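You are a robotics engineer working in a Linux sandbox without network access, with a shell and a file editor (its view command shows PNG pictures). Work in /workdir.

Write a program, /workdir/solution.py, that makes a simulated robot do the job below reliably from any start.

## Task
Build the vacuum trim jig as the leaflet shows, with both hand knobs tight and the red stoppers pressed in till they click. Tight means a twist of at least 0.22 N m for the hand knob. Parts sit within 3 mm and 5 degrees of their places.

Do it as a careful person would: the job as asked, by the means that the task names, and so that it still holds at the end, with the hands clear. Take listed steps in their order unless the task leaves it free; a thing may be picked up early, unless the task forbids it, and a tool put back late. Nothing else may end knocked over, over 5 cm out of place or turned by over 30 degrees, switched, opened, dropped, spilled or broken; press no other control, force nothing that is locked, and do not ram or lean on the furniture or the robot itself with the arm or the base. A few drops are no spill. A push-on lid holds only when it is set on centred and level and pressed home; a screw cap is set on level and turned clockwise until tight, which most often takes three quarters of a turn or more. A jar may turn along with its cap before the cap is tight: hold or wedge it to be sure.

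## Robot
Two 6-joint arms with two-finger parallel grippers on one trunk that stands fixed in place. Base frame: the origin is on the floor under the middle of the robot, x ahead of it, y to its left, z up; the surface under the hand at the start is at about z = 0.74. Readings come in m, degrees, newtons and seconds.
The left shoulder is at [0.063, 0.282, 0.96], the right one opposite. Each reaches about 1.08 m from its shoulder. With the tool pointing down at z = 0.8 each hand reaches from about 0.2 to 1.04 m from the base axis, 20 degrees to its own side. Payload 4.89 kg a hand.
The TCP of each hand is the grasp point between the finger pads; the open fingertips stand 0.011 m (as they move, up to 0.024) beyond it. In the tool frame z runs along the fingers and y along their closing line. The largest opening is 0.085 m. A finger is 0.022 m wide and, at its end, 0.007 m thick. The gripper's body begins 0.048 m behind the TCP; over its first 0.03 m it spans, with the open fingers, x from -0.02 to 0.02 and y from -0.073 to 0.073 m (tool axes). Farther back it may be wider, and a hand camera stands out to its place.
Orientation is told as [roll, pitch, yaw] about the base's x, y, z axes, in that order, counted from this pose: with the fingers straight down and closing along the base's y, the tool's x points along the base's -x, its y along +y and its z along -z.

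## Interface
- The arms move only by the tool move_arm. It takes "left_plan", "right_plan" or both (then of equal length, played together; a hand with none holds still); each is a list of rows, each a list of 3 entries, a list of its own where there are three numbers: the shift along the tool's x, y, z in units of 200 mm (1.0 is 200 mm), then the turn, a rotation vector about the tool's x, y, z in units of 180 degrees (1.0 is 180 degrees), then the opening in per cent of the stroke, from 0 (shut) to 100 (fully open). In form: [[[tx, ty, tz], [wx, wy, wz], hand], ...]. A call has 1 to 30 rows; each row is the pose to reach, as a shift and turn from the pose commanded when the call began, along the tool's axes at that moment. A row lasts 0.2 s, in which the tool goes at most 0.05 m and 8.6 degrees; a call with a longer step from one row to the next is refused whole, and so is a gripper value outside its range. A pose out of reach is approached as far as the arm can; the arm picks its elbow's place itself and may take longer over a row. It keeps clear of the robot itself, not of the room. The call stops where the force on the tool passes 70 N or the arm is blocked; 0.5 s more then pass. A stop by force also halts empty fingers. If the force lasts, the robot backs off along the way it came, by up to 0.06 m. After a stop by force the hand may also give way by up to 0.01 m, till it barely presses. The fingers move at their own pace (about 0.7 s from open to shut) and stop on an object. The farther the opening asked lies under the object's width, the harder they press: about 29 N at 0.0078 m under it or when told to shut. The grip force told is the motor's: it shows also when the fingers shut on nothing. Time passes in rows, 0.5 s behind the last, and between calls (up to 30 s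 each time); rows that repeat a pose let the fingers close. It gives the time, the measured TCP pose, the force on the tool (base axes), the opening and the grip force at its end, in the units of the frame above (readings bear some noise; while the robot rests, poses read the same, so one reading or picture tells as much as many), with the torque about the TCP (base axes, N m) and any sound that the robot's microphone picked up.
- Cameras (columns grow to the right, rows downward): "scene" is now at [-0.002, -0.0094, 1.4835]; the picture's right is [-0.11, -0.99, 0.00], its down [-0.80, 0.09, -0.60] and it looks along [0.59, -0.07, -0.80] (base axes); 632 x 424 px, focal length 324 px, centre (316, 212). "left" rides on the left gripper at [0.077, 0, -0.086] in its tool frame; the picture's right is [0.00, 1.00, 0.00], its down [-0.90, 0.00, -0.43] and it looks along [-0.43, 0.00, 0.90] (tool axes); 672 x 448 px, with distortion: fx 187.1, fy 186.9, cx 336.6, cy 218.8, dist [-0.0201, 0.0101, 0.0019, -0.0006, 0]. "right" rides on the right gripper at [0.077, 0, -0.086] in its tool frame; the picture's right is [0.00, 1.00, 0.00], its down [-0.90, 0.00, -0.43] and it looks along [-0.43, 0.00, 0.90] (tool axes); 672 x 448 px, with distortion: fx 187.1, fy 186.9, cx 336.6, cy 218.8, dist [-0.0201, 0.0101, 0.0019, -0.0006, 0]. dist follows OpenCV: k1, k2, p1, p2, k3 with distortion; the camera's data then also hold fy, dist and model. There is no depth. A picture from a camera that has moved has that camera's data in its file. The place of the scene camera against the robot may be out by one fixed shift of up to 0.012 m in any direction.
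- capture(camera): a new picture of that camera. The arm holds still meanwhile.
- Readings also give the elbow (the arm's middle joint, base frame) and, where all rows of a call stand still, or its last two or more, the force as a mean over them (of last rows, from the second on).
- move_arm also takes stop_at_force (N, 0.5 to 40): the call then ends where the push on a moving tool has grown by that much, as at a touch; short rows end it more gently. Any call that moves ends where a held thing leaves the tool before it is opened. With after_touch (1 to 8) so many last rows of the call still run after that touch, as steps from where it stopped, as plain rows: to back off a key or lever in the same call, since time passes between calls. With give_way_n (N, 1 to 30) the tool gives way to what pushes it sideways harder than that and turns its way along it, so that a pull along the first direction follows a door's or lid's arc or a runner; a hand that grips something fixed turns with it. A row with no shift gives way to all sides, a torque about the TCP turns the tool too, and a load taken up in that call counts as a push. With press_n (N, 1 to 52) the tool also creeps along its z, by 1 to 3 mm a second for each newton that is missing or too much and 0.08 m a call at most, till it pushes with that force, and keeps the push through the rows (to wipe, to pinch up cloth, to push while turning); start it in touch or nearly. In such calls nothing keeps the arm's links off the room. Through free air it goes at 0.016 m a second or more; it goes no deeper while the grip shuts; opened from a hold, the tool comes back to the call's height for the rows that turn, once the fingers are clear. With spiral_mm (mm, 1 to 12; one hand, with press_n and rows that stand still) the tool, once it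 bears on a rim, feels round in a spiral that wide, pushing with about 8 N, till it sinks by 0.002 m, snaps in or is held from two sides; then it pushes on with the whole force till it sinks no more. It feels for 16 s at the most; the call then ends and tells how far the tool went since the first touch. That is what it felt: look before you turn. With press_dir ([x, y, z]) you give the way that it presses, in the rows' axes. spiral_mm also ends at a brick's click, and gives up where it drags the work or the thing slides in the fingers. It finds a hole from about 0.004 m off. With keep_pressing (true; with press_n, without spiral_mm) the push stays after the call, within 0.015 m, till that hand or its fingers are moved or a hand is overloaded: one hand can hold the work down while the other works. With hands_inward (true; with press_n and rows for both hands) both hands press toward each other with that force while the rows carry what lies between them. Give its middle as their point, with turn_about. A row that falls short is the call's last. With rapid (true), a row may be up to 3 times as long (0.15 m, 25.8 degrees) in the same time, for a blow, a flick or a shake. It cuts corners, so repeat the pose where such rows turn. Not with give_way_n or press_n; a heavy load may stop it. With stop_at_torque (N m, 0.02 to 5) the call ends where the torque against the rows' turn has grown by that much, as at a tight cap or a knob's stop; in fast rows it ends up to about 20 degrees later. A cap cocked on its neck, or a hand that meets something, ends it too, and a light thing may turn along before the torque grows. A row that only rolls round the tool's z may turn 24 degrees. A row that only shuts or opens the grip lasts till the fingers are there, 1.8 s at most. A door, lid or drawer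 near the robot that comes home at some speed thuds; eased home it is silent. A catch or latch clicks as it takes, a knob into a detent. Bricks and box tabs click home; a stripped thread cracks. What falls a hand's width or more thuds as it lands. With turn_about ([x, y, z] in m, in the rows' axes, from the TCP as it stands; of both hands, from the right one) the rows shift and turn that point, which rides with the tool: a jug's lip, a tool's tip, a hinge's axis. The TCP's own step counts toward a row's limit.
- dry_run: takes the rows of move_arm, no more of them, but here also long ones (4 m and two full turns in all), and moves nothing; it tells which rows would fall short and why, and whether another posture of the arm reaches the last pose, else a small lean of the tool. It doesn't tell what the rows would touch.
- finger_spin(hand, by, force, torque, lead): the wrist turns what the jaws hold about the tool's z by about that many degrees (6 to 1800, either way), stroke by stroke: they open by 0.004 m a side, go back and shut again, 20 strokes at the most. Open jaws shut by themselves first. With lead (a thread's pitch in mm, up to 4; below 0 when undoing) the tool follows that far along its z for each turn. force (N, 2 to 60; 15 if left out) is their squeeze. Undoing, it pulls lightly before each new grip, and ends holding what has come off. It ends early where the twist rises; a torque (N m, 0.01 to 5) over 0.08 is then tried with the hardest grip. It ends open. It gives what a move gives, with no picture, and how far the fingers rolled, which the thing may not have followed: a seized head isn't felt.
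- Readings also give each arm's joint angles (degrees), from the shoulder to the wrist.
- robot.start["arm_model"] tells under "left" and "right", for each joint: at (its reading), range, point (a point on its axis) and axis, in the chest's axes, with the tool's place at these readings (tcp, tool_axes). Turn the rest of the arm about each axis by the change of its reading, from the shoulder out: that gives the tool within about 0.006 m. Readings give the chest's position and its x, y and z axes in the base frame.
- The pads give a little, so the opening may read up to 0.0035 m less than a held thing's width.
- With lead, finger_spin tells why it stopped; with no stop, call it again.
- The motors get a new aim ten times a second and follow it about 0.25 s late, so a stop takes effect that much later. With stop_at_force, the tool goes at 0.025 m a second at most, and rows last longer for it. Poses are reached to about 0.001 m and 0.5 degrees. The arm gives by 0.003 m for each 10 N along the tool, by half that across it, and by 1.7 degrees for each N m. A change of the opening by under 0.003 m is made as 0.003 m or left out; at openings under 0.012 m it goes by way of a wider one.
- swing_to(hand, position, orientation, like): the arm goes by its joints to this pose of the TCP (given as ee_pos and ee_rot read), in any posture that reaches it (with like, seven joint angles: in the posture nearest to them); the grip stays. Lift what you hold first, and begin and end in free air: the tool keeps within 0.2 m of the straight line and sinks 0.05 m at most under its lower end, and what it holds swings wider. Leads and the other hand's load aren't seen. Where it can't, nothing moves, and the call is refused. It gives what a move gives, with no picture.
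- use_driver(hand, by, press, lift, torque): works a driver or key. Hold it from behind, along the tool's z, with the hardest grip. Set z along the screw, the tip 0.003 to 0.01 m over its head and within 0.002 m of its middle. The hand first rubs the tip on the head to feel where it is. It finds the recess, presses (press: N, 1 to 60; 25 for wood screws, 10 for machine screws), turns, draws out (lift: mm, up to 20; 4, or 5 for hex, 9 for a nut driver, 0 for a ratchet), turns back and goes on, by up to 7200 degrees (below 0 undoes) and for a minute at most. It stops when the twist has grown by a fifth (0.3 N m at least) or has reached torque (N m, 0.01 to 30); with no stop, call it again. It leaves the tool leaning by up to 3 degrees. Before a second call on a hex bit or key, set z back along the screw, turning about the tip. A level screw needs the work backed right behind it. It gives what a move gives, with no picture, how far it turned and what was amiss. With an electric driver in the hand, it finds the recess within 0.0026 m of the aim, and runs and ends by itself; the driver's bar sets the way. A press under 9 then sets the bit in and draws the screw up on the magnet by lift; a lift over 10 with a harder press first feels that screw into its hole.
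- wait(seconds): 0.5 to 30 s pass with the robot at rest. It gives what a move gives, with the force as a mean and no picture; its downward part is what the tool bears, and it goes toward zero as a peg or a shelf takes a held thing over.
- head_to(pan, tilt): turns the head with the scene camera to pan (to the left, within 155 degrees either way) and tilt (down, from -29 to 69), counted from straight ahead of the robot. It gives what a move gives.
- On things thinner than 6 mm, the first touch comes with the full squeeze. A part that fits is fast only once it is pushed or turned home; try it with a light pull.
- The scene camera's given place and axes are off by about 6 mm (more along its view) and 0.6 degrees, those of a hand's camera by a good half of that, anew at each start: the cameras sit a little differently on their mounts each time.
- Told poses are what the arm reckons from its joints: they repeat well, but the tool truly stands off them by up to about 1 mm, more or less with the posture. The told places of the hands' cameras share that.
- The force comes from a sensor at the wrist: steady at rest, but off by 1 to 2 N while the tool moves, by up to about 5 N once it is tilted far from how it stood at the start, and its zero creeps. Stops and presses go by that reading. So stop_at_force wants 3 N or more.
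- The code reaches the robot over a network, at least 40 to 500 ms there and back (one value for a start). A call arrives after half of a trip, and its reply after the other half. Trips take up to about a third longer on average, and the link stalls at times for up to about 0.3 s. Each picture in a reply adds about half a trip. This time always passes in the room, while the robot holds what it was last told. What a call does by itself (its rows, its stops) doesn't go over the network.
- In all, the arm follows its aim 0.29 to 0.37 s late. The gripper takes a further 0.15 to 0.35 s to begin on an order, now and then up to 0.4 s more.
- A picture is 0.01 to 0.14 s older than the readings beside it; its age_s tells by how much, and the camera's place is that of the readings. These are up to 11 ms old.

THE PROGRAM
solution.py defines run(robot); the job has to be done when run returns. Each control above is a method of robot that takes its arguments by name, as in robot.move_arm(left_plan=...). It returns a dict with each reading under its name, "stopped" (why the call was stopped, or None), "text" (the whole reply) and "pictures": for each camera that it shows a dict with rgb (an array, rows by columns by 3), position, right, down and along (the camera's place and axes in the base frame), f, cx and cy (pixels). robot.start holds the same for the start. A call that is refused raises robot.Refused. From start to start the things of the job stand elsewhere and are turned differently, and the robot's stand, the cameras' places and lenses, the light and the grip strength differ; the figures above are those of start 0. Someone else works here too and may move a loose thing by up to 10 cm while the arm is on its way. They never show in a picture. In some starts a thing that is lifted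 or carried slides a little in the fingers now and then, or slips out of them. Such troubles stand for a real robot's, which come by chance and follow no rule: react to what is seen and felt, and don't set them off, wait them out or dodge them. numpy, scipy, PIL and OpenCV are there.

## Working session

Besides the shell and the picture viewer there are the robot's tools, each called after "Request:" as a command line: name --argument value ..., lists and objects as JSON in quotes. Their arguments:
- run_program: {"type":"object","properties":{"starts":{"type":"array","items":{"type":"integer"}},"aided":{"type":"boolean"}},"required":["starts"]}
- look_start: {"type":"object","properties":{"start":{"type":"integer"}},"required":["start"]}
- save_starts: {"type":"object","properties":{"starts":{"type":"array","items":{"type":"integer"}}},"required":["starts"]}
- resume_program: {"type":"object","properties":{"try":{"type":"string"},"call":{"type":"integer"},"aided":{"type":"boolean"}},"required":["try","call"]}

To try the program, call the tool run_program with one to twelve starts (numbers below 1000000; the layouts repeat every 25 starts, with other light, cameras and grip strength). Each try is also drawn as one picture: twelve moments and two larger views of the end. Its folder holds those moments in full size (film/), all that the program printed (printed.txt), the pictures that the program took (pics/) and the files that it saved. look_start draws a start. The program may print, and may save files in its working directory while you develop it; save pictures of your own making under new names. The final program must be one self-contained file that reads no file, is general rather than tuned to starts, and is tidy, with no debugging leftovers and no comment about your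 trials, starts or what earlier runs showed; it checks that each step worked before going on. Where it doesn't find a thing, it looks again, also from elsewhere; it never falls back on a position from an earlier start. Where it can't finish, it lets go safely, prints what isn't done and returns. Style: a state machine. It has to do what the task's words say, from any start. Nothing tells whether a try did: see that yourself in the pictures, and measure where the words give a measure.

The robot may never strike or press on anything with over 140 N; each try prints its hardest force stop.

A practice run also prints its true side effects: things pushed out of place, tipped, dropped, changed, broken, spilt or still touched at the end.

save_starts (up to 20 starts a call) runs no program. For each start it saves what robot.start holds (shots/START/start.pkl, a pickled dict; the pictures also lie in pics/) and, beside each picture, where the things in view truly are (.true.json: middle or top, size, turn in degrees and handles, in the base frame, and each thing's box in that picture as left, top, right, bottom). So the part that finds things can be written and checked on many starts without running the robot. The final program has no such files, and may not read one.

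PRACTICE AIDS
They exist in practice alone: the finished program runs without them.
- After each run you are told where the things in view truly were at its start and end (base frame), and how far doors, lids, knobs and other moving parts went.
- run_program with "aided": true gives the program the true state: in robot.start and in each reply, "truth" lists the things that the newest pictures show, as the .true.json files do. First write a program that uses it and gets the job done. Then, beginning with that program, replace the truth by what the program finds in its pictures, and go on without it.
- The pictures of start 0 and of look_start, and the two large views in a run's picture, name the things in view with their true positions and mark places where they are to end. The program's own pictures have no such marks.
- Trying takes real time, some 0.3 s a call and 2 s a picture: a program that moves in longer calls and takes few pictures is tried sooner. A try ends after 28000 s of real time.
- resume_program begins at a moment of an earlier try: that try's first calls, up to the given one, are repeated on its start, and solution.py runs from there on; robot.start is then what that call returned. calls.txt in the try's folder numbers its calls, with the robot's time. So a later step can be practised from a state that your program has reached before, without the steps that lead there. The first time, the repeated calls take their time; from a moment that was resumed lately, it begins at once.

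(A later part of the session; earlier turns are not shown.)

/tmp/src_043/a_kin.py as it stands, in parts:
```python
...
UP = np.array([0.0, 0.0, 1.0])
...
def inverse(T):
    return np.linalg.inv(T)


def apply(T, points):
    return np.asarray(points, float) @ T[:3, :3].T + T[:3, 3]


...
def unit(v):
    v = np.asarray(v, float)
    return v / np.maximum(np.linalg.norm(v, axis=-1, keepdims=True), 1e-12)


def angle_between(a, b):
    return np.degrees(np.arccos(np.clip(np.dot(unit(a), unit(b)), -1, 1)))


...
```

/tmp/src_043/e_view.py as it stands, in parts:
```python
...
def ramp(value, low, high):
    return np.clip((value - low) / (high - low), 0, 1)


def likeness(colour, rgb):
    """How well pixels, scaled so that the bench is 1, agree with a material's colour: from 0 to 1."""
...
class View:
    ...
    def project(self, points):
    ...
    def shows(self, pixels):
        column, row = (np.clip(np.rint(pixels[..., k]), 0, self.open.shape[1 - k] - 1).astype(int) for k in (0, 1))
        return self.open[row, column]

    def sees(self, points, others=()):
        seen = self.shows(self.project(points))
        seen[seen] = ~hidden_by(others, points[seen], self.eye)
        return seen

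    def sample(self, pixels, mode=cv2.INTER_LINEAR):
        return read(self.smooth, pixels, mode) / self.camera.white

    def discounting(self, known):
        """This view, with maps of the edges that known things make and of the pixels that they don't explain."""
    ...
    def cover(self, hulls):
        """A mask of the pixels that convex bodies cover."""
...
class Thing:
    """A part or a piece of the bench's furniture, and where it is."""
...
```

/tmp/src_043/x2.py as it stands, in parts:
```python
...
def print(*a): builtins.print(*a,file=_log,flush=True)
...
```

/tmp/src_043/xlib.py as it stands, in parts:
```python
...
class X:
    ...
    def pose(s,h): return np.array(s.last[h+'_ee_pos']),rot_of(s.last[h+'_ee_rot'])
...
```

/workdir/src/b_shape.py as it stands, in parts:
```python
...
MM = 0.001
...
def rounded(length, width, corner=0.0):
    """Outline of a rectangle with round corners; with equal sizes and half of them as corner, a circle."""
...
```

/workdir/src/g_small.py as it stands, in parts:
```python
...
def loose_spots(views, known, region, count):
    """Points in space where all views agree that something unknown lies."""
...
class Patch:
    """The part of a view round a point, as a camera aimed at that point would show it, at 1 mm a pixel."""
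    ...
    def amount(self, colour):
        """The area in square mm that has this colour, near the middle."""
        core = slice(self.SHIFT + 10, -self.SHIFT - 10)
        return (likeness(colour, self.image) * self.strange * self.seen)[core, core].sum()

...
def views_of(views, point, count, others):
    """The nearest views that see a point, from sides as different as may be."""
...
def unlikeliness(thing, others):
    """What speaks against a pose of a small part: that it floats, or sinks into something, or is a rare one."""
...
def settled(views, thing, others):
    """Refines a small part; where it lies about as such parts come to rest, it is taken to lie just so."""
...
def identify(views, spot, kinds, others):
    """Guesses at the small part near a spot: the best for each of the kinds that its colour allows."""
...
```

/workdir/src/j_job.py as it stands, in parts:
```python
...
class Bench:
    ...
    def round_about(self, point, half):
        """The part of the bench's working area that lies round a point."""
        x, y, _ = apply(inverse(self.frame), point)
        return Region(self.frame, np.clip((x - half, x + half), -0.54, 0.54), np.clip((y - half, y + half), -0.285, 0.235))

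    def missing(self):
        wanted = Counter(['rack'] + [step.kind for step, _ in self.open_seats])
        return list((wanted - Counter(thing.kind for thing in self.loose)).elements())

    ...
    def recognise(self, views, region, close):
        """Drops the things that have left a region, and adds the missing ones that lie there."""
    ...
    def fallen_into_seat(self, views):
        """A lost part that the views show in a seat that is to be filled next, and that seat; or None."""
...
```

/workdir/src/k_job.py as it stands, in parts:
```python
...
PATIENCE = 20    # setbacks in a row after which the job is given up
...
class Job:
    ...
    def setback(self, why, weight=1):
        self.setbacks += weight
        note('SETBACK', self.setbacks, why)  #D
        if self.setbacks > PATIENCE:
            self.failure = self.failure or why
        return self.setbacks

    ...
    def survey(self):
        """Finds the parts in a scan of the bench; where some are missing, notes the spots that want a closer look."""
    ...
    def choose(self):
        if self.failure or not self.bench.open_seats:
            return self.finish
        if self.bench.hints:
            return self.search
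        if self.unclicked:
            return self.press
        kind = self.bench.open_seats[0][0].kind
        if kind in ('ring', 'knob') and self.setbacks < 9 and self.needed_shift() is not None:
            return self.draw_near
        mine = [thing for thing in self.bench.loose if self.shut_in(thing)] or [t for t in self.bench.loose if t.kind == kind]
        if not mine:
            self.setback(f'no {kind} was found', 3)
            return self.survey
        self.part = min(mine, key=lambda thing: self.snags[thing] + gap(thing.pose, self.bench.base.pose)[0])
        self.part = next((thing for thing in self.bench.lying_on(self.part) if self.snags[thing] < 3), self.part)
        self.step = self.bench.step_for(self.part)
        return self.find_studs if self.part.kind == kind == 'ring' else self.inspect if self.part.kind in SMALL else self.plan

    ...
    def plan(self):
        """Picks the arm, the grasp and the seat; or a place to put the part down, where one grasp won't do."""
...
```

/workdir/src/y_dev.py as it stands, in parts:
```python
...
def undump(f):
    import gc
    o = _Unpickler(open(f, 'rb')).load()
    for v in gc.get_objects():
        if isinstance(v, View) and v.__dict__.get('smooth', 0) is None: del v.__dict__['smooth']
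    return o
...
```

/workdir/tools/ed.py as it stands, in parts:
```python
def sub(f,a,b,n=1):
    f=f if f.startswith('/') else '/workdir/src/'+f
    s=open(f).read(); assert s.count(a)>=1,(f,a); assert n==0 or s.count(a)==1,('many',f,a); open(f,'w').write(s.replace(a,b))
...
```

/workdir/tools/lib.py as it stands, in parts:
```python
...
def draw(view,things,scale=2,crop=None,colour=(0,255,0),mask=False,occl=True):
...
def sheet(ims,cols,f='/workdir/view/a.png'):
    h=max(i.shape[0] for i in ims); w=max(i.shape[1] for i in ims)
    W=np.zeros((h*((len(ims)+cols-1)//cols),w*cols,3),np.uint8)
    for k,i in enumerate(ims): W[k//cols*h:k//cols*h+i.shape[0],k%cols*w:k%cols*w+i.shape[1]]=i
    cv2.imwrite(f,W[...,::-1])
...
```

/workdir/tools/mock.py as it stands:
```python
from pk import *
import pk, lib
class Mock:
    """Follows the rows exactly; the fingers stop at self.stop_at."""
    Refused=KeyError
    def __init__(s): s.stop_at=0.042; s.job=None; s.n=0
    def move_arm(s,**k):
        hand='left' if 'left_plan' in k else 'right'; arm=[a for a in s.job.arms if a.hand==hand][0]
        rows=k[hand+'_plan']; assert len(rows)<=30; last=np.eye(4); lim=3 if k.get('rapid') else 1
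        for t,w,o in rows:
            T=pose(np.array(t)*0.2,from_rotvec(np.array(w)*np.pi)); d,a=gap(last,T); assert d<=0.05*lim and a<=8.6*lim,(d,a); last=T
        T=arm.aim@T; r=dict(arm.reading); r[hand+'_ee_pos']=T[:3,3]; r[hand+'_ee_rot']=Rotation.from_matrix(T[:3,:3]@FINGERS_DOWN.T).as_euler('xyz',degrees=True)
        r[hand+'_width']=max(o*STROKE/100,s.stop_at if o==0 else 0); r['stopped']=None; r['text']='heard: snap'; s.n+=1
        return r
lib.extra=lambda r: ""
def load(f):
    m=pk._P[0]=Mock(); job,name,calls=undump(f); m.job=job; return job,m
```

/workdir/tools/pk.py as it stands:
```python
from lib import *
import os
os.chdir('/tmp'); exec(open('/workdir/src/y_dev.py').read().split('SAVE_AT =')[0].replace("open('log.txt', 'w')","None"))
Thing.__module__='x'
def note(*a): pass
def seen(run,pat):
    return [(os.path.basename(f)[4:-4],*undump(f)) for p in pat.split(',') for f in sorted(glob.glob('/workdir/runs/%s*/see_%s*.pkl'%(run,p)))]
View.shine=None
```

```bash
cd /workdir; rm -rf /tmp/src_045; cp -r src /tmp/src_045; grep -E "SETBACK|UPSET|LOST|RETRY|BAD HOLD|DRAG|HANGS|JIG|found|missing|search \[|plan [a-z]* [lr]|inspect [a-z]* moved|== survey|== finish|SEATED|IN ITS" runs/045_start135/log.txt | cut -c1-190 | head -100
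```

```text
  95.4 == survey call 66 real 142 cpu 10 mem 204 
  95.4 found rack [   0.15 -171.77   12.49] tilt 0
  95.4 found long wall [-228.67   17.67   31.51] tilt 0
  95.4 found long wall [-282.23   -5.49   31.5 ] tilt 0
  95.4 found nest [459.44 -17.92  14.01] tilt 0
  95.4 found gasket [-430.34  -77.91   16.  ] tilt 0
  95.4 found crown [ 271.89 -144.62   11.  ] tilt 0
  95.4 found hose wall [241.21 -50.13  27.5 ] tilt 0
  95.4 found baffle [280.21  97.72  27.5 ] tilt 0
  95.4 found plain wall [ 84.73 134.68  27.5 ] tilt 0
  95.4 found knob [ 191.7  -126.08   15.15] tilt 180
  95.4 found bushing [207.86  30.57  12.11] tilt 0
  95.4 found bushing [259.77  11.37  12.17] tilt 0
  95.4 found ring [  74.11 -237.94    5.07] tilt 0
  95.4 found stopper [ 195.11 -249.99   10.29] tilt 0
  95.4 found ring [-205.11 -218.18    4.92] tilt 0
  95.4 found knob [-124.51 -251.24    9.09] tilt 102
  95.4 found stopper [   4.76 -235.28   10.34] tilt 0
  95.4 found dowel [-342.5   -86.89   16.89] tilt 0
  95.4 found dowel [ 196.73 -214.07   17.1 ] tilt 0
  95.4 found ball [ 129.06 -105.87   19.24] tilt 32
  95.4 found ball [-141.47 -109.7    15.3 ] tilt 45
  95.4 missing []
 136.2 inspect ball moved 0.5 0.7 tilt 32 ball 42/0.42 ball 25/0.36 dowel 33/0.28 ring 2/0.14
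 136.2 plan ball left cost 1.9 tilts 17 15 w 0.016 seat [-153.  -66.   11.] drop 0.006
 173.8 SEATED ball [-0.14 -0.13 -0.02] [ 0.01 -0.03 -0.  ] level [-0.13 -0.12 -0.01] edges 0.54 colour 0.66
 186.1 inspect ball moved 0.3 2.9 tilt 43 ball 36/0.38 ball 30/0.34 dowel 32/0.34 ring 5/0.20
 186.1 plan ball left cost 2.7 tilts 2 45 w 0.016 seat [153. -66.  11.] drop 0.009000000000000001
 217.1 RETRY ball
 224.6 RETRY ball
 236.1 SEATED ball [ 0.18 -0.05  0.54] [-0.02 -0.03 -0.  ] level [0.38 0.32 0.08] edges 0.49 colour 0.59
 242.8 inspect bushing moved 0.3 0.0 tilt 0 bushing 122/0.70
 242.8 plan bushing right cost 0.7 tilts 0 0 w 0.024 seat [-153.    66.     9.5] drop 0.003
 262.3 UPSET stopped in row 5 (right hand): the held thing left the tool; the commanded pose is now the measured one
 262.3 SETBACK 1 stopped in row 5 (right hand): the held thing left the tool; the commanded pose is now the measured one
 262.3 LOST bushing
 266.2 search [204.92  31.03  15.  ]
 287.4 found bushing [204.49  28.25  12.08] tilt 0
 287.4 missing []
 295.1 inspect bushing moved 0.3 0.0 tilt 0 bushing 143/0.73
 295.1 plan bushing left cost 0.7 tilts 0 0 w 0.024 seat [-153.    66.     9.5] drop 0.003
 334.9 SEATED bushing [-0.34  0.18  0.01] [-0.03  0.13 -0.01] level [-0.31  0.21  0.01] edges 0.78 colour 0.91
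 342.6 inspect bushing moved 0.3 0.0 tilt 0 bushing 115/0.67
 342.6 plan bushing left cost 0.7 tilts 0 0 w 0.024 seat [153.   66.    9.5] drop 0.003
 356.5 UPSET stopped in row 10 (left hand): the held thing left the tool; the commanded pose is now the measured one
 356.5 SETBACK 1 stopped in row 10 (left hand): the held thing left the tool; the commanded pose is now the measured one
 356.5 LOST bushing
 360.4 search [152.91  66.29  40.  ]
 372.2 missing ['bushing']
 372.2 SETBACK 4 no bushing was found
 372.2 == survey call 181 real 970 cpu 116 mem 647 bushing
 453.3 missing ['bushing']
 453.3 search [152.94  66.3   40.  ]
 478.5 missing ['bushing']
 478.5 search [132.  75.  40.]
 497.4 missing ['bushing']
 497.4 search [-100. -261.   15.]
 526.2 missing ['bushing']
 526.2 search [84.  7. 40.]
 539.9 missing ['bushing']
 539.9 search [328. 107.  15.]
 559.0 missing ['bushing']
 559.0 search [296. -37.  15.]
 580.2 missing ['bushing']
 580.2 search [ 176. -261.   15.]
 608.7 missing ['bushing']
 608.7 search [  36.   -285.     14.99]
 630.8 missing ['bushing']
 630.8 SETBACK 7 no bushing was found
 630.8 == survey call 295 real 1401 cpu 151 mem 647 bushing
 705.4 missing ['bushing']
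 705.4 search [152.94  66.3   40.  ]
 734.8 missing ['bushing']
 734.8 search [ 372.   -261.     14.99]
 750.2 missing ['bushing']
 750.2 search [ -96. -253.   15.]
 779.2 missing ['bushing']
 779.2 search [ -16. -265.   15.]
 792.5 missing ['bushing']
 792.5 search [ 280.   -269.     14.99]
 812.1 missing ['bushing']
 812.1 search [  -0. -257.   15.]
 839.7 missing ['bushing']
 839.7 search [324. 107.  15.]
 859.2 missing ['bushing']
 859.2 search [ 296. -261.   15.]
 883.4 missing ['bushing']
 883.4 search [136.  75.  40.]
 898.9 missing ['bushing']
 898.9 search [  20. -233.   15.]
 926.6 missing ['bushing']
 926.6 search [276. 115.  15.]
 949.1 missing ['bushing']
 949.1 SETBACK 10 no bushing was found
 949.1 == survey call 428 real 1901 cpu 191 mem 647 bushing
1032.2 missing ['bushing']
1032.2 search [152.94  66.3   40.  ]
1060.6 missing ['bushing']
1060.6 search [136.  75.  40.]
1075.0 missing ['bushing']
```

View /workdir/runs/045_start135/film.png

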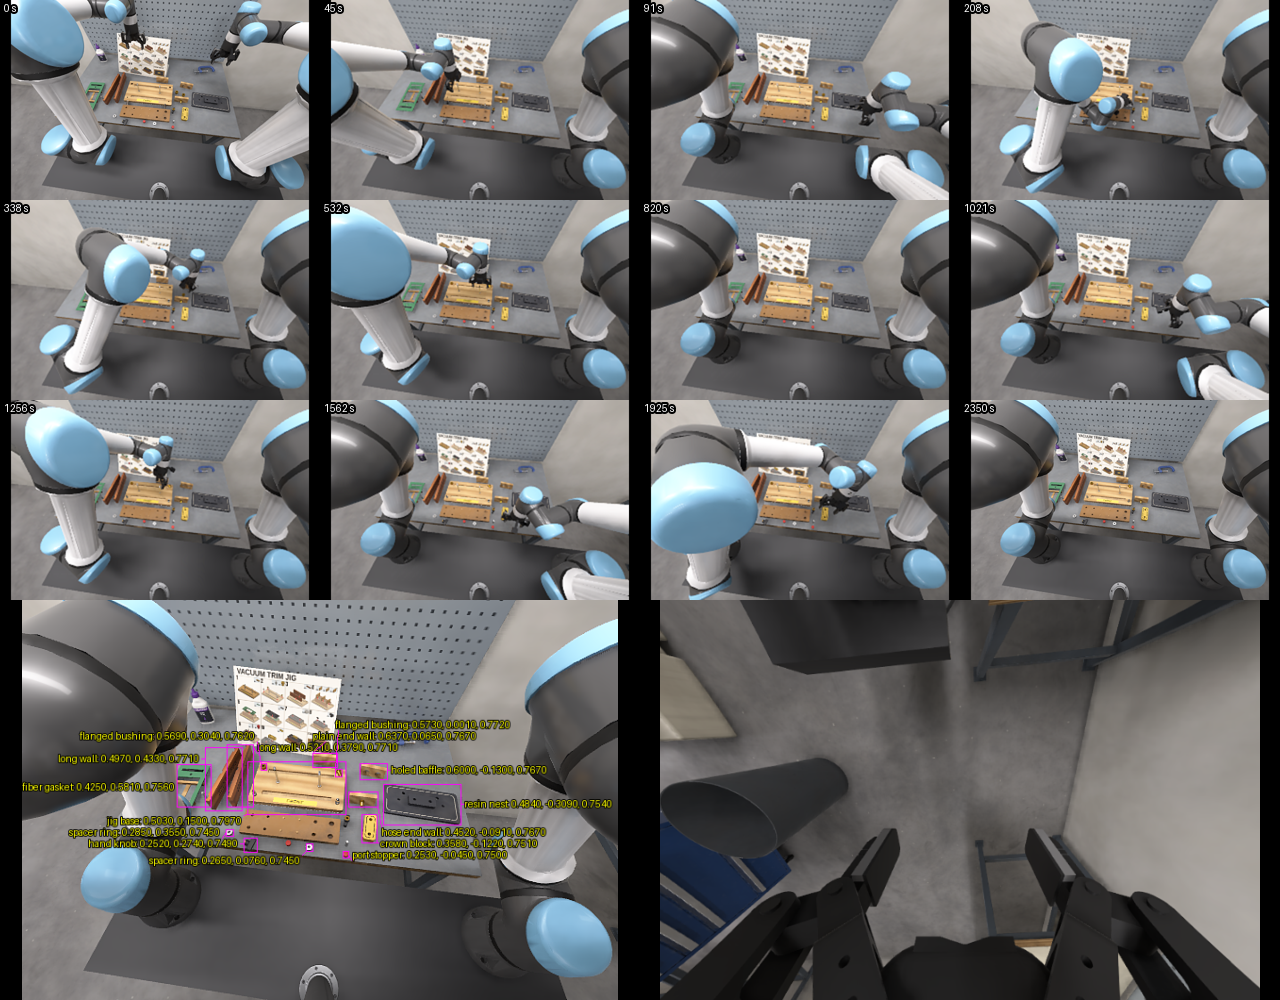

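```bash
cd /workdir/tools; export OMP_NUM_THREADS=1 OPENBLAS_NUM_THREADS=1; ls ../runs/045_start135 | grep -E "see_0(1[6-9]|2[0-5])|state_01[6-9]" | tr '\n' ' '
cat > /tmp/p.py <<'E'
from mock import *
job,m=load(sorted(glob.glob('/workdir/runs/045_start135/state_0181*'))[0])
b=job.bench
P=np.array([0.573,0.001,0.772])
S=seen('045_start135','0181_survey,023?_survey,024?_survey')
ims=[]
for name,vs,things in S:
    print(name,len(vs))
    if len(vs)>5: continue
    for v in vs:
        u=v.project(P[None])[0]
        if v.shows(u[None])[0] and len(ims)<6:
            x,y=int(u[0]),int(u[1]); ims.append(draw(v,[],4,(x-50,y-45,x+50,y+45)))
sheet(ims,3)
name,vs,things=S[0]
reg=b.round_about(P,0.14)
fresh=[v.discounting(b.things()) for v in vs]
spots=loose_spots(fresh,b.things(),reg,6)
print(np.array([apply(inverse(b.frame),p) for p in spots])*1e3, apply(inverse(b.frame),P)*1e3)
for sp in spots[:2]+[P]:
    print('brass',[Patch(v,sp,b.things()).amount('brass') for v in views_of(fresh,sp,4,b.things())])
    for g in identify(fresh,sp,['bushing'],b.things()):
        print(g.thing.kind,apply(inverse(b.frame),g.thing.middle)*1e3,'tilt %.0f'%angle_between(g.thing.pose[:3,2],UP),'worth %.0f ev %.0f edges %.2f unl %.0f'%(g.worth,g.rating.evidence,g.rating.edges,unlikeliness(g.thing,b.things())))
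E
PYTHONPATH=.:$PYTHONPATH timeout 300 python /tmp/p.py; sed -n 1,45p ../src/c_parts.py
```

```text
see_0163_hold.pkl see_0165_seated.pkl see_0169_inspect.pkl see_0171_fetch.pkl see_0181_survey.pkl see_0233_survey.pkl see_0240_survey.pkl see_0248_survey.pkl see_0256_survey.pkl state_0165_334.9.pkl state_0173_353.8.pkl state_0174_356.5.pkl state_0175_360.4.pkl state_0181_372.2.pkl    0.0 began Sun Dec 27 02:46:35 2026
0181_survey 3
0233_survey 24
0240_survey 3
0248_survey 3
[[ 77.33  -1.53 132.5 ]
 [137.33  74.47  33.  ]
 [245.33 118.47  20.  ]
 [ 73.33 150.47  20.  ]
 [153.33 -61.53  57.  ]
 [273.33 -25.53   8.  ]] [149.33  70.47  32.  ]
brass [np.float32(0.0), np.float32(0.0), np.float32(0.0)]
brass [np.float32(0.07817814), np.float32(0.00055621273), np.float32(0.00028065217)]
brass [np.float32(0.018763147), np.float32(0.007945672), np.float32(0.027046405)]


# ---------------------------------------------------------------- the parts

def base_shape():
    shape = Shape(4.0)
    shape.block(350, 190, 3, 25, 'wood', corner=6)
    shape.paint(rounded(160.3, 20), 25, 'yellow', (0, -79))
    shape.prints.append(np.c_[rounded(76, 18) + (0, -79), np.full(5, 25)] * MM)
    for side in (-1, 1):
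        shape.paint(rounded(261.2, 17), 25, None, (0, 52 * side))
        shape.paint(circle(16.5), 25, None, (153 * side, 66))
        shape.paint(circle(8.5), 25, None, (153 * side, -66))
        shape.rod(7.7, 30, 112.5, None, (80 * side, 0))
    return shape


def tips_shape():
    """The bright ends of the base's studs."""
    shape = Shape(1.2)
    for side in (-1, 1):
        shape.rod(6.4, 112.9, 113, 'steel', (80 * side, 0))
    return shape


def rack_shape():
    shape = Shape(4.0)
    shape.block(340, 90, 0, 19, 'board', corner=5)
    for y in (-24, 24):
        for x, diameter in ((-140, 11.6), (-84, 9.6), (84, 12.7), (140, 17.8)):
            shape.paint(circle(diameter), 19, None, (x, y))
        for x in (-28, 28):
            shape.rod(6, 19, 25, None, (x, y))
    return shape


def rest_shape():
    shape = Shape(4.0)
    shape.block(80, 16, 0, 4, 'wood')
    for x in (-45, 45):
        shape.block(10, 120, 0, 14, 'wood', at=(x, 0))
    return shape


def leaflet_shape():
```

View /workdir/view/a.png

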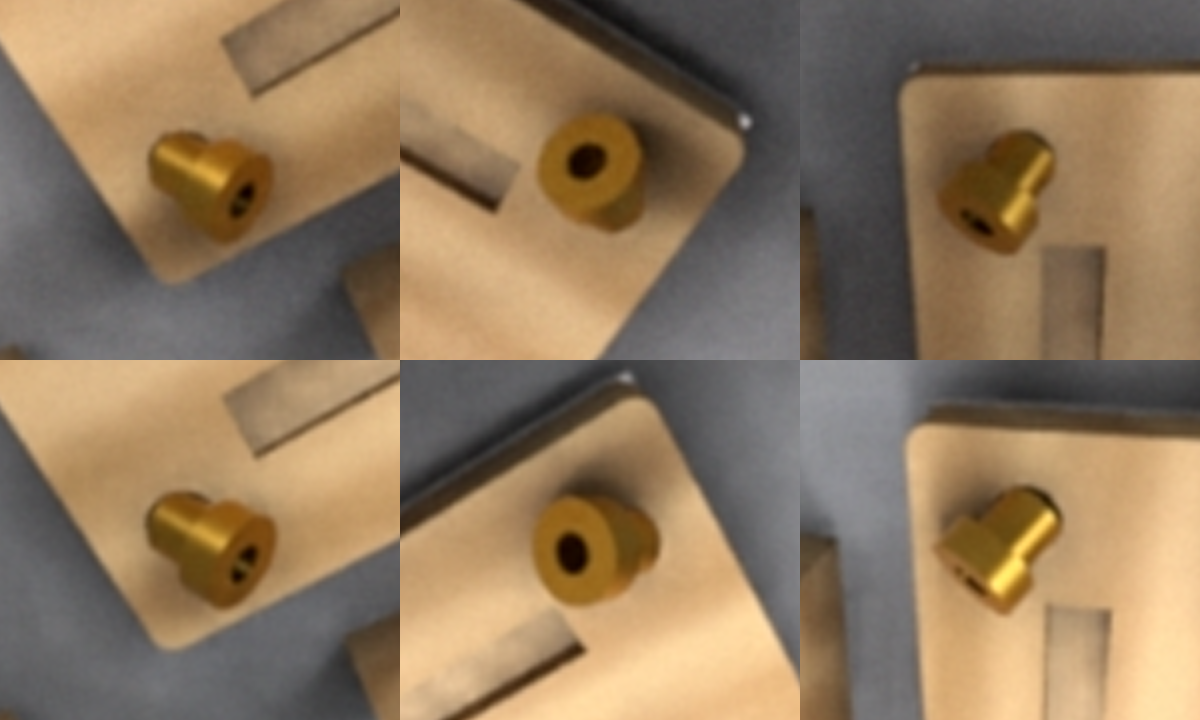

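```bash
cd /workdir; sed -n 1,215p src/e_view.py
```

```text
# ---------------------------------------------------------------- pictures

HUES = {'red': (-20, 17, 0.35), 'brown': (17, 51, 0.2), 'board': (42, 63, 0.22), 'wood': (48, 92, 0.17),
        'brass': (66, 110, 0.35), 'yellow': (68, 110, 0.38), 'green': (125, 175, 0.22)}
GLOSS = 3.0    # the weight of steel's lights and shades against its edges and its colour


def ramp(value, low, high):
    return np.clip((value - low) / (high - low), 0, 1)


def likeness(colour, rgb):
    """How well pixels, scaled so that the bench is 1, agree with a material's colour: from 0 to 1."""
    red, green, blue = np.moveaxis(np.log(np.maximum(rgb, 0) + 0.08), -1, 0)
    light, depth = (red + green + blue) / 3, np.hypot(red - green, green - blue)
    if colour == 'black':
        return ramp(light, 0, -0.5) * ramp(depth + 0.25 * np.minimum(light, 0), 0.2, 0.08)
    if colour == 'steel':
        return ramp(depth + 0.15 * np.minimum(light, 0), 0.36, 0.16) * ramp(light, -1.2, -0.7)
    if colour == 'grey':
        return ramp(depth, 0.26, 0.12)
    if colour == 'white':
        return ramp(np.minimum(np.minimum(red, green), blue), 0.05, 0.45)
    hue = np.degrees(np.arctan2(green - blue, red - green))
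    low, high, least = HUES[colour]
    least = least * (1 - 0.55 * ramp(light, 0.3, 0.6))
    return ramp(hue, low - 4, low + 4) * ramp(hue, high + 4, high - 4) * ramp(depth, 0.7 * least, 1.3 * least)


def worth_of(colour, rgb, strange):
    """What pixels say for a part of a colour: much where they agree with it and nothing else explains them."""
    alike = likeness(colour, rgb)
    if colour == 'steel':
        return strange * (0.2 + 0.55 * alike * ramp(rgb.mean(-1), 0.7, 1.3)) - 0.6 * (1 - alike) * (1 - strange)
    against, favour = {'wood': (0.3, 0.05), 'black': (0.5, 0.45)}.get(colour, (0.6, 0.6))
    return favour * alike * strange - against * (1 - alike)


def edge_field(image, scale):
    """Edge strength from 0 to 1 as a vector at twice the edge normal's angle, in two channels."""
    dx, dy = (cv2.Sobel(image, cv2.CV_32F, *order, scale=1 / 8) for order in ((1, 0), (0, 1)))
    xx, yy, xy = (dx * dx).sum(-1), (dy * dy).sum(-1), (dx * dy).sum(-1)
    return np.dstack([xx - yy, 2 * xy]) / (xx + yy + scale ** 2)[..., None]


def read(image, pixels, mode=cv2.INTER_LINEAR):
    return cv2.remap(image, np.float32(pixels), None, mode, borderMode=cv2.BORDER_REPLICATE)


def doubled(along):
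    """The edge field that edges with these directions in the picture would give."""
    x, y = np.moveaxis(unit(along), -1, 0)
    return np.stack([y * y - x * x, -2 * x * y], -1)


class Camera:
    """What stays the same from picture to picture: a camera's place on its hand and its colour of the bench."""

    def __init__(self):
        self.mount = CAMERA_MOUNT.copy()
        self.white = np.full(3, 128, np.float32)

    def balance(self, views, points):
        """Takes the commonest colour at these points of the bench as neutral."""
        samples = []
        for view in views:
            pixels = view.project(points)
            samples.append(view.sample(pixels[None])[0][view.shows(pixels)] * self.white)
        samples = np.concatenate(samples) + 1
        samples = samples[samples[:, 1] > 0.5 * np.median(samples[:, 1])]
        tints = np.diff(np.log(samples), axis=1)
        tint = np.zeros(2)
        for width in (0.25, 0.2, 0.15, 0.1, 0.07, 0.05, 0.05):
            near = np.linalg.norm(tints - tint, axis=1) < width
            tint = np.median(tints[near], axis=0) if near.any() else tint
        self.white = np.float32(np.median(samples[near] if near.any() else samples, axis=0))


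class View:
    """One picture, and where it was taken from."""

    def __init__(self, picture, camera, width=None):
        self.rgb, self.camera = picture['rgb'], camera
        told = pose(picture['position'], np.array([picture[k] for k in ('right', 'down', 'along')]).T)
        told[:3, :3] = from_rotvec(rotvec(told[:3, :3]))
        self.tool = told @ inverse(CAMERA_MOUNT)
        self.focal = np.array([picture['f'], picture.get('fy', picture['f'])])
        self.centre = np.array([picture['cx'], picture['cy']])
        self.distortion = picture.get('dist', np.zeros(5))
        self.width = width
        self.known_edges = self.strange = self.shine = None
        self.mask_fingers()

    @property
    def place(self):
        return self.tool @ self.camera.mount

    @property
    def eye(self):
        return self.place[:3, 3]

    @cached_property
    def smooth(self):
        return cv2.GaussianBlur(self.rgb.astype(np.float32), (0, 0), 0.6)

    def mask_fingers(self):
        hidden = np.zeros(self.rgb.shape[:2], np.uint8)
        for corners in [] if self.width is None else finger_hulls(self.width):
            local = apply(inverse(self.camera.mount), corners)
            pixels = local[:, :2] / np.maximum(local[:, 2:], 0.004) * self.focal + self.centre
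            cv2.fillConvexPoly(hidden, cv2.convexHull(np.rint(pixels).astype(np.int32)), 1)
        self.open = np.pad(cv2.dilate(hidden, np.ones((5, 5), np.uint8))[3:-3, 3:-3] == 0, 3)

    def project(self, points):
        local = apply(inverse(self.place), points)
        depth = np.maximum(local[..., 2], 0.2 * np.hypot(local[..., 0], local[..., 1]) + 1e-6)
        x, y = local[..., 0] / depth, local[..., 1] / depth
        k1, k2, p1, p2, _ = self.distortion
        r = x * x + y * y
        gain = 1 + r * (k1 + k2 * r)
        bent = np.stack([x * gain + 2 * p1 * x * y + p2 * (r + 2 * x * x),
                         y * gain + 2 * p2 * x * y + p1 * (r + 2 * y * y)], -1)
        return bent * self.focal + self.centre

    def shows(self, pixels):
        column, row = (np.clip(np.rint(pixels[..., k]), 0, self.open.shape[1 - k] - 1).astype(int) for k in (0, 1))
        return self.open[row, column]

    def sees(self, points, others=()):
        seen = self.shows(self.project(points))
        seen[seen] = ~hidden_by(others, points[seen], self.eye)
        return seen

    def sample(self, pixels, mode=cv2.INTER_LINEAR):
        return read(self.smooth, pixels, mode) / self.camera.white

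    def discounting(self, known):
        """This view, with maps of the edges that known things make and of the pixels that they don't explain."""
        view, rgb = copy(self), self.smooth / self.camera.white
        view.known_edges = np.zeros((*self.open.shape, 2), np.float32)
        usual, bare = np.zeros(self.open.shape, np.float32), self.open.copy()
        for thing in known:
            if not self.shows(self.project(apply(thing.pose, thing.shape.edges[:, :3]))).any():
                continue
            points, along, _ = visible_edges(self, thing, [t for t in known if t is not thing])
            pixels, half = self.project(points), along * thing.shape.spacing * MM / 2
            ends = np.stack([self.project(points - half), self.project(points + half)], 1)
            for (a, b), direction in zip(np.rint(ends).astype(int).tolist(), doubled(ends[:, 1] - pixels).tolist()):
                cv2.line(view.known_edges, a, b, direction, 4)
            cover = self.cover([apply(thing.pose, piece) for piece in thing.shape.pieces])
            bare &= cv2.erode(cover, np.ones((5, 5), np.uint8)) == 0
            inside = cv2.dilate(cover, np.ones((5, 5), np.uint8)) > 0
            for colour in set(thing.shape.colours) - {None}:
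                usual[inside] = np.maximum(usual[inside], likeness(colour, rgb[inside]))
            usual[self.cover([apply(thing.pose, outline) for outline in thing.shape.prints]) > 0] = 2
        light = np.log(rgb.mean(2) + 0.08)
        grey = np.float32(likeness('grey', rgb) * bare)
        level = cv2.GaussianBlur(light * grey, (0, 0), 20) / (cv2.GaussianBlur(grey, (0, 0), 20) + 1e-3)
        view.strange = np.float32(1 - np.maximum(usual, grey * ramp(np.abs(light - level + 0.04), 0.36, 0.16)))
        view.shine = np.float32(np.clip(light - level, -0.5, 0.5 * likeness('steel', rgb)) * (1 - np.minimum(usual, 1)))
        return view

    def cover(self, hulls):
        """A mask of the pixels that convex bodies cover."""
        mask = np.zeros(self.rgb.shape[:2], np.uint8)
        for corners in hulls:
            pixels = self.project(np.r_[corners, (corners + np.roll(corners, 1, 0)) / 2])
            cv2.fillConvexPoly(mask, cv2.convexHull(np.rint(pixels).astype(np.int32)), 1)
        return mask


class Thing:
    """A part or a piece of the bench's furniture, and where it is."""

    def __init__(self, kind, T):
        self.kind, self.shape, self.pose = kind, SHAPES[kind], T

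    @property
    def middle(self):
        return apply(self.pose, self.shape.middle)

    @property
    def corners(self):
        return apply(self.pose, self.shape.corners)

    def touches(self, point, margin):
        local = apply(inverse(self.pose), point)[:, None]
        return any(np.maximum(normals @ local - high, low - normals @ local).max() < margin
                   for normals, low, high in self.shape.solids)


def clearance(hull, poses, things, enough=0.015):
    """For each piece of a hull and each of its poses: how far it is from the things and the bench, up to enough."""
    least = np.zeros((hull.corners.shape[1], len(poses)))
    for first in range(0, len(poses), 1000):
        batch, part = poses[first:first + 1000], least[:, first:first + 1000]
        extent = hull.corners @ np.float32(batch[:, :3, :3]).transpose(2, 1, 0).reshape(3, -1)
        low, high = (bound.reshape(-1, 3, len(batch)) + batch[:, :3, 3].T for bound in (extent.min(0), extent.max(0)))
        part[:] = np.minimum(low[:, 2] - TABLE, enough)
        for thing in things:
            corners = thing.corners[..., None]
            near = ((low < corners.max(0) + enough) & (high > corners.min(0) - enough)).all(1).any(0)
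            if near.any():
                part[:, near] = np.minimum(part[:, near], thing.shape.hull.distance(hull, inverse(thing.pose) @ batch[near]))
    return least


def hidden_by(things, points, eye):
    """Whether any of the things lies between the points and the eye."""
    hidden = np.zeros(len(points), bool)
    sights = unit(points - eye)
    for thing in things:
        towards = thing.middle - eye
```

```bash
cd /workdir; for s in 178 191 127 130 121 123 136; do echo "--- $s"; grep -E "SETBACK|UPSET|RETRY|BAD HOLD|DRAG|HANGS|shift|JIG|IN ITS" runs/045_start$s/log.txt | grep -v "UPSET stopped.*held thing\|knob had to be put" | sed 's/; the commanded.*//; s/stopped in row//' | cut -c1-110 | tr '\n' ';' | tr -s ' '; echo; done
```

```text
--- 178
 302.9 SETBACK 1 the long wall had to be put down too often; 366.9 RETRY long wall; 376.6 RETRY long wall; 467.7 RETRY baffle; 533.1 SETBACK 1 the gasket had to be put down too often; 643.3 SETBACK 3 a stud is out of reach; 643.3 shift [-34.86 -26.83 0. ] right cost 0.5;1258.2 RETRY stopper;1336.3 SETBACK 1 the stopper had to be put down too often;1404.9 SETBACK 2 the stopper had to be put down too often;1426.8 SETBACK 3 the stopper is not where it was;1486.0 SETBACK 4 the stopper had to be put down too often;1546.4 SETBACK 5 the stopper had to be put down too often;1586.8 RETRY stopper;
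--- 191
 139.6 SETBACK 1 the dowel had to be put down too often; 196.7 RETRY ball; 205.2 RETRY ball; 213.8 RETRY ball; 222.3 RETRY ball; 374.9 SETBACK 1 the long wall had to be put down too often; 428.5 RETRY long wall; 509.1 SETBACK 1 the plain wall had to be put down too often; 615.5 RETRY nest; 629.2 SETBACK 3 a stud is out of reach; 629.2 shift [-41.85 -16.03 0.01] right cost 0.5;1297.7 RETRY stopper;1305.3 RETRY stopper;1316.9 RETRY stopper;1324.3 RETRY stopper;1333.3 RETRY stopper;1387.5 RETRY stopper;
--- 127
 325.0 RETRY long wall; 341.6 RETRY long wall; 355.1 RETRY long wall; 405.0 RETRY long wall; 793.8 SETBACK 3 the fingers did not get hold of the knob;1256.7 RETRY stopper;
--- 130
 161.9 RETRY ball; 179.3 RETRY ball; 191.7 RETRY ball; 199.1 RETRY ball; 208.8 RETRY ball; 216.9 RETRY ball; 230.6 RETRY ball; 233.3 SETBACK 1 the ball had to be put down too often; 579.5 SETBACK 1 the ring had to be put down too often;1357.5 RETRY stopper;1368.1 RETRY stopper;1381.8 RETRY stopper;1392.9 RETRY stopper;1402.7 RETRY stopper;
--- 121
 300.2 RETRY long wall; 373.2 SETBACK 1 the plain wall had to be put down too often;1083.9 RETRY stopper;1126.6 SETBACK 1 11 (left hand): the held thing left the tool;1209.0 SETBACK 2 the stopper had to be put down too often;1266.2 SETBACK 3 the stopper had to be put down too often;1323.6 SETBACK 4 the stopper had to be put down too often;
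--- 123
 304.1 RETRY long wall; 350.2 RETRY long wall; 919.7 RETRY knob;1133.9 RETRY stopper;1193.4 RETRY stopper;1205.4 RETRY stopper;1221.9 RETRY stopper;1228.5 RETRY stopper;1235.3 RETRY stopper;
--- 136
1013.3 HANGS LOW 0.1;1013.3 RETRY knob;
```

```bash
cd /workdir/tools; export OMP_NUM_THREADS=1 OPENBLAS_NUM_THREADS=1; sed -n 72,126p ../src/b_shape.py; sed -n 45,100p ../src/c_parts.py | grep -nE "def |'(wood|yellow|brass|brown|board|white|green)'"
cat > /tmp/p.py <<'E'
from mock import *
import os
def stats(v,th,others,colour):
    f=th.shape.faces; k=np.array([c==colour for c in th.shape.colours])
    P=apply(th.pose,f[k,:3]); N=f[k,3:6]@th.pose[:3,:3].T
    ok=((unit(v.eye-P)*N).sum(1)>0.3)&(np.linalg.norm(P-v.eye,axis=1)<0.35); P=P[ok]
    if not len(P): return np.zeros(0)
    P=P[v.sees(P,others)]
    if not len(P): return np.zeros(0)
    rgb=v.sample(v.project(P)[None])[0]; r,g,b=np.log(np.maximum(rgb,0)+0.08).T
    return np.hypot(r-g,g-b)
for d in sorted(glob.glob('/workdir/runs/04[35]_start*')):
    f=sorted(glob.glob(d+'/see_*survey.pkl'))[0]
    vs,things=undump(f); out=os.path.basename(d)
    for kinds,colour in ((('base',),'wood'),(('plain wall','baffle'),'wood'),(('bushing',),'brass'),(('rack',),'board')):
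        x=np.concatenate([stats(v,t,[o for o in things if o is not t],colour) for t in things if t.kind in kinds for v in vs[::2]]+[np.zeros(0)])
        if len(x): out+=' | %s '%kinds[0]+' '.join('%.2f'%q for q in np.percentile(x,(25,50,75) if colour=='brass' else (50,95,99)))
    print(out)
E
PYTHONPATH=.:$PYTHONPATH timeout 400 python /tmp/p.py
```

```text
class Shape:
    """Convex solids, with the edges and the coloured faces that a camera sees of them. Built in mm."""

    def __init__(self, spacing):
        self.spacing = spacing
        self.solids = []
        self.edges = np.zeros((0, 7))      # point, direction, length
        self.barrels = np.zeros((0, 8))    # point on the axis, axis, radius, length
        self.balls = []                    # middle, radius
        self.faces = np.zeros((0, 7))      # point, normal, area
        self.colours = np.zeros(0, object)
        self.pieces = []                   # corners of each solid
        self.prints = []                   # outlines of printed areas

    def line(self, points, frame=np.eye(4), spacing=None):
        at, along, length = resample(np.array(points, float), spacing or self.spacing)
        self.edges = np.r_[self.edges, np.c_[apply(frame, at * MM), along @ frame[:3, :3].T, length * MM]]

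    def loop(self, outline, z, at=(0, 0), frame=np.eye(4)):
        spacing = min(self.spacing, np.ptp(outline, axis=0).max() / 4)
        self.line(np.c_[outline + at, np.full(len(outline), z)], frame, spacing)

    def paint(self, outline, z, colour, at=(0, 0), frame=np.eye(4)):
        """Draws an outline on a face and gives what it encloses another colour, or none."""
        self.loop(outline, z, at, frame)
        local = apply(inverse(frame), self.faces[:, :3]) / MM
        contour = (outline + at).astype(np.float32)
        inside = [abs(p[2] - z) < 0.1 and cv2.pointPolygonTest(contour, tuple(p[:2]), False) > 0 for p in local]
        self.colours[inside] = colour

    def solid(self, outline, low, high, at=(0, 0), frame=np.eye(4)):
        corners = np.concatenate([np.c_[outline + at, np.full(len(outline), z)] for z in (low, high)])
        corners = apply(frame, corners * MM)
        normals = SIDES @ frame[:3, :3].T
        extent = normals @ corners.T
        bounds = extent.min(1, keepdims=True) + 0.3 * MM, extent.max(1, keepdims=True) - 0.3 * MM
        self.solids.append([np.float32(a) for a in (normals, *bounds)])
        self.pieces.append(corners[::3] if len(outline) > 5 else corners)

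    def skin(self, outline, low, high, colour, at=(0, 0), frame=np.eye(4)):
        step = self.spacing * 1.5
        across = [resample(np.array([[a], [b]]), step) for a, b in zip(outline.min(0), outline.max(0))]
        contour = outline.astype(np.float32)
        area = across[0][2][0] * across[1][2][0]
        rows = [(x, y, z, 0, 0, side, area) for x in across[0][0][:, 0] for y in across[1][0][:, 0]
                if cv2.pointPolygonTest(contour, (x, y), False) > 0 for z, side in ((low, -1), (high, 1))]
        levels, _, heights = resample(np.array([[low], [high]], float), step)
        rows += [(*p, z, d[1], -d[0], 0, length * heights[0])
                 for p, d, length in zip(*resample(outline, step)) for z in levels[:, 0]]
        rows = np.array(rows)
        rows[:, :2] += at
        faces = np.c_[apply(frame, rows[:, :3] * MM), rows[:, 3:6] @ frame[:3, :3].T, rows[:, 6] * MM * MM]
        self.faces = np.r_[self.faces, faces]
        self.colours = np.r_[self.colours, np.full(len(faces), colour, object)]

1:def leaflet_shape():
4:    shape.block(420, 297, -3, 0, 'white', at=(0, 148.5), frame=page)
10:def backdrop_shape():
19:def long_wall_shape():
23:    shape.skin(rounded(260, 16), 0, 63, 'brown')
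30:        shape.colours[groove] = np.where(shape.faces[groove, 4] > 0.5, 'wood', None)
40:def cross_wall_shape(holes=False, nipple=False):
42:    shape.block(15, 97, 0, 55, 'wood')
49:        shape.rod(17.5, 7.5, 12, 'brass', (-27, 0), ALONG_X)
50:        shape.rod(11.5, 12, 29.3, 'brass', (-27, 0), ALONG_X)
54:def gasket_shape():
56:    shape.skin(rounded(260, 120), 0, 4, 'green')
   0.0 began Sun Dec 27 02:47:18 2026
043_start104 | base 0.39 0.47 0.53 | plain wall 0.45 0.55 0.59 | bushing 0.50 0.82 0.94 | rack 0.44 0.51 0.53
043_start105 | base 0.34 0.43 0.46 | plain wall 0.43 0.50 0.53 | bushing 0.40 0.65 0.87 | rack 0.41 0.47 0.50
043_start107 | base 0.38 0.45 0.50 | plain wall 0.41 0.49 0.51 | bushing 0.56 0.79 0.91 | rack 0.42 0.49 0.52
043_start108 | base 0.39 0.46 0.50 | plain wall 0.44 0.51 0.53 | bushing 0.51 0.70 0.93 | rack 0.43 0.50 0.54
043_start113 | base 0.41 0.49 0.71 | plain wall 0.43 0.52 0.56 | bushing 0.58 0.83 0.99 | rack 0.44 0.52 0.60
043_start118 | base 0.39 0.47 0.52 | plain wall 0.45 0.53 0.57 | bushing 0.53 0.78 1.01 | rack 0.43 0.50 0.54
043_start119 | base 0.39 0.46 0.51 | plain wall 0.43 0.51 0.54 | bushing 0.62 0.80 0.94 | rack 0.44 0.50 0.55
043_start120 | base 0.40 0.47 0.52 | plain wall 0.42 0.50 0.53 | bushing 0.61 0.81 0.95 | rack 0.44 0.50 0.52
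045_start121 | base 0.39 0.47 0.51 | plain wall 0.44 0.51 0.53 | bushing 0.40 0.79 1.00 | rack 0.42 0.52 0.56
045_start123 | base 0.41 0.48 0.58 | plain wall 0.43 0.51 0.53 | bushing 0.56 0.69 0.88 | rack 0.44 0.51 0.54
045_start127 | base 0.40 0.48 0.55 | plain wall 0.45 0.55 0.58 | bushing 0.82 0.95 1.06 | rack 0.43 0.51 0.55
045_start130 | base 0.38 0.45 0.52 | plain wall 0.44 0.52 0.55 | bushing 0.73 0.86 0.96 | rack 0.44 0.51 0.55
045_start135 | base 0.38 0.45 0.49 | plain wall 0.42 0.49 0.52 | bushing 0.67 0.88 0.95 | rack 0.43 0.49 0.50
045_start136 | base 0.41 0.48 0.53 | plain wall 0.46 0.54 0.58 | bushing 0.77 0.92 1.07 | rack 0.45 0.52 0.56
045_start178 | base 0.39 0.48 0.52 | plain wall 0.43 0.51 0.53 | bushing 0.67 0.86 0.95 | rack 0.44 0.52 0.54
045_start191 | base 0.40 0.47 0.51 | plain wall 0.43 0.52 0.55 | bushing 0.62 0.85 0.95 | rack 0.42 0.49 0.52
```

```bash
cd /workdir/tools; export OMP_NUM_THREADS=1 OPENBLAS_NUM_THREADS=1
cat > /tmp/p.py <<'E'
from ed import *
sub('b_shape.py','''        self.prints = []                   # outlines of printed areas
''','''        self.prints = []                   # outlines of printed areas
        self.labels = {}                   # for a colour that only a label has: its outline
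''')
sub('c_parts.py','''    shape.prints.append(np.c_[rounded(76, 18) + (0, -79), np.full(5, 25)] * MM)
''','''    shape.labels['yellow'] = np.c_[rounded(162, 22) + (0, -79), np.full(5, 25)] * MM
    shape.prints.append(np.c_[rounded(76, 18) + (0, -79), np.full(5, 25)] * MM)
''')
sub('e_view.py','''            inside = cv2.dilate(cover, np.ones((5, 5), np.uint8)) > 0
            for colour in set(thing.shape.colours) - {None}:
                usual[inside] = np.maximum(usual[inside], likeness(colour, rgb[inside]))
''','''            for colour in set(thing.shape.colours) - {None}:
                label = thing.shape.labels.get(colour)
                inside = cover if label is None else self.cover([apply(thing.pose, label)])
                inside = cv2.dilate(inside, np.ones((5, 5), np.uint8)) > 0
                alike = likeness(colour, rgb[inside]) * (paleness(rgb[inside]) if colour == 'wood' else 1)
                usual[inside] = np.maximum(usual[inside], alike)
''')
sub('e_view.py','''def worth_of(colour, rgb, strange):''','''def paleness(rgb):
    """1 for pixels that are as pale as wood, 0 for those as deep as brass, which has the same hue."""
    return ramp(np.linalg.norm(np.diff(np.log(rgb + 0.08)), axis=-1), 0.7, 0.56)


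def worth_of(colour, rgb, strange):''')
sub('k_job.py','''            self.setback(f'no {kind} was found', 3)
            return self.survey
''','''            return self.survey if self.setback(f'no {kind} was found', 5) <= PATIENCE else self.finish
''')
E
PYTHONPATH=.:$PYTHONPATH python /tmp/p.py
cat > /tmp/p.py <<'E'
from mock import *
def note(*a): print('    ',*a)
lib.note=note
lib.keep=lambda *a:None
P=np.array([0.573,0.001,0.772])
for tag in ('0181','0240','0248','0233'):
    job,m=load(sorted(glob.glob('/workdir/runs/045_start135/state_0181*'))[0])
    b=job.bench
    name,vs,things=seen('045_start135',tag+'_survey')[0]
    t=time.time(); print(tag, b.fallen_into_seat(vs) if len(vs)<5 else None)
    b.recognise(vs,b.round_about(P,0.14 if len(vs)<5 else 1),close=len(vs)<5); print(time.time()-t)
    if not b.missing() and tag=='0181':
        b.hints=[]; print(job.choose().__name__, job.part.kind)
        g=settled([v.discounting(b.things(job.part)) for v in vs],Thing('bushing',job.part.pose.copy()),b.things(job.part)); print('inspect',g.worth,g.rating.edges)
        print(job.plan().__name__)
E
PYTHONPATH=.:$PYTHONPATH timeout 400 python /tmp/p.py; grep -h "SEATED knob" ../runs/04[35]*/log.txt | sed 's/.*edges/edges/' | sort | awk 'NR%3==1' | tr '\n' ';'
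```

```text
   0.0 began Sun Dec 27 02:47:53 2026
0181 None
     found bushing [149.25  69.77  32.07] tilt 50
     missing []
1.778456211090088
inspect bushing
inspect 73.87347249343078 0.6358400662318611
     plan bushing right cost 2.0 tilts 20 30 w 0.024 seat [153.   66.    9.5] drop 0.006
fetch
0240 None
     found bushing [149.28  70.15  32.15] tilt 49
     missing []
1.6564960479736328
0248 None
     found bushing [149.32  70.01  31.91] tilt 50
     missing []
1.6127700805664062
0233 None
     found bushing [149.36  70.07  31.65] tilt 50
     missing []
6.293406963348389
edges 0.40 colour 1.00;edges 0.45 colour 0.99;edges 0.49 colour 1.00;edges 0.52 colour 0.98;edges 0.53 colour 1.00;edges 0.55 colour 1.00;edges 0.56 colour 1.00;edges 0.58 colour 0.99;edges 0.60 colour 1.00;edges 0.64 colour 1.00;
```

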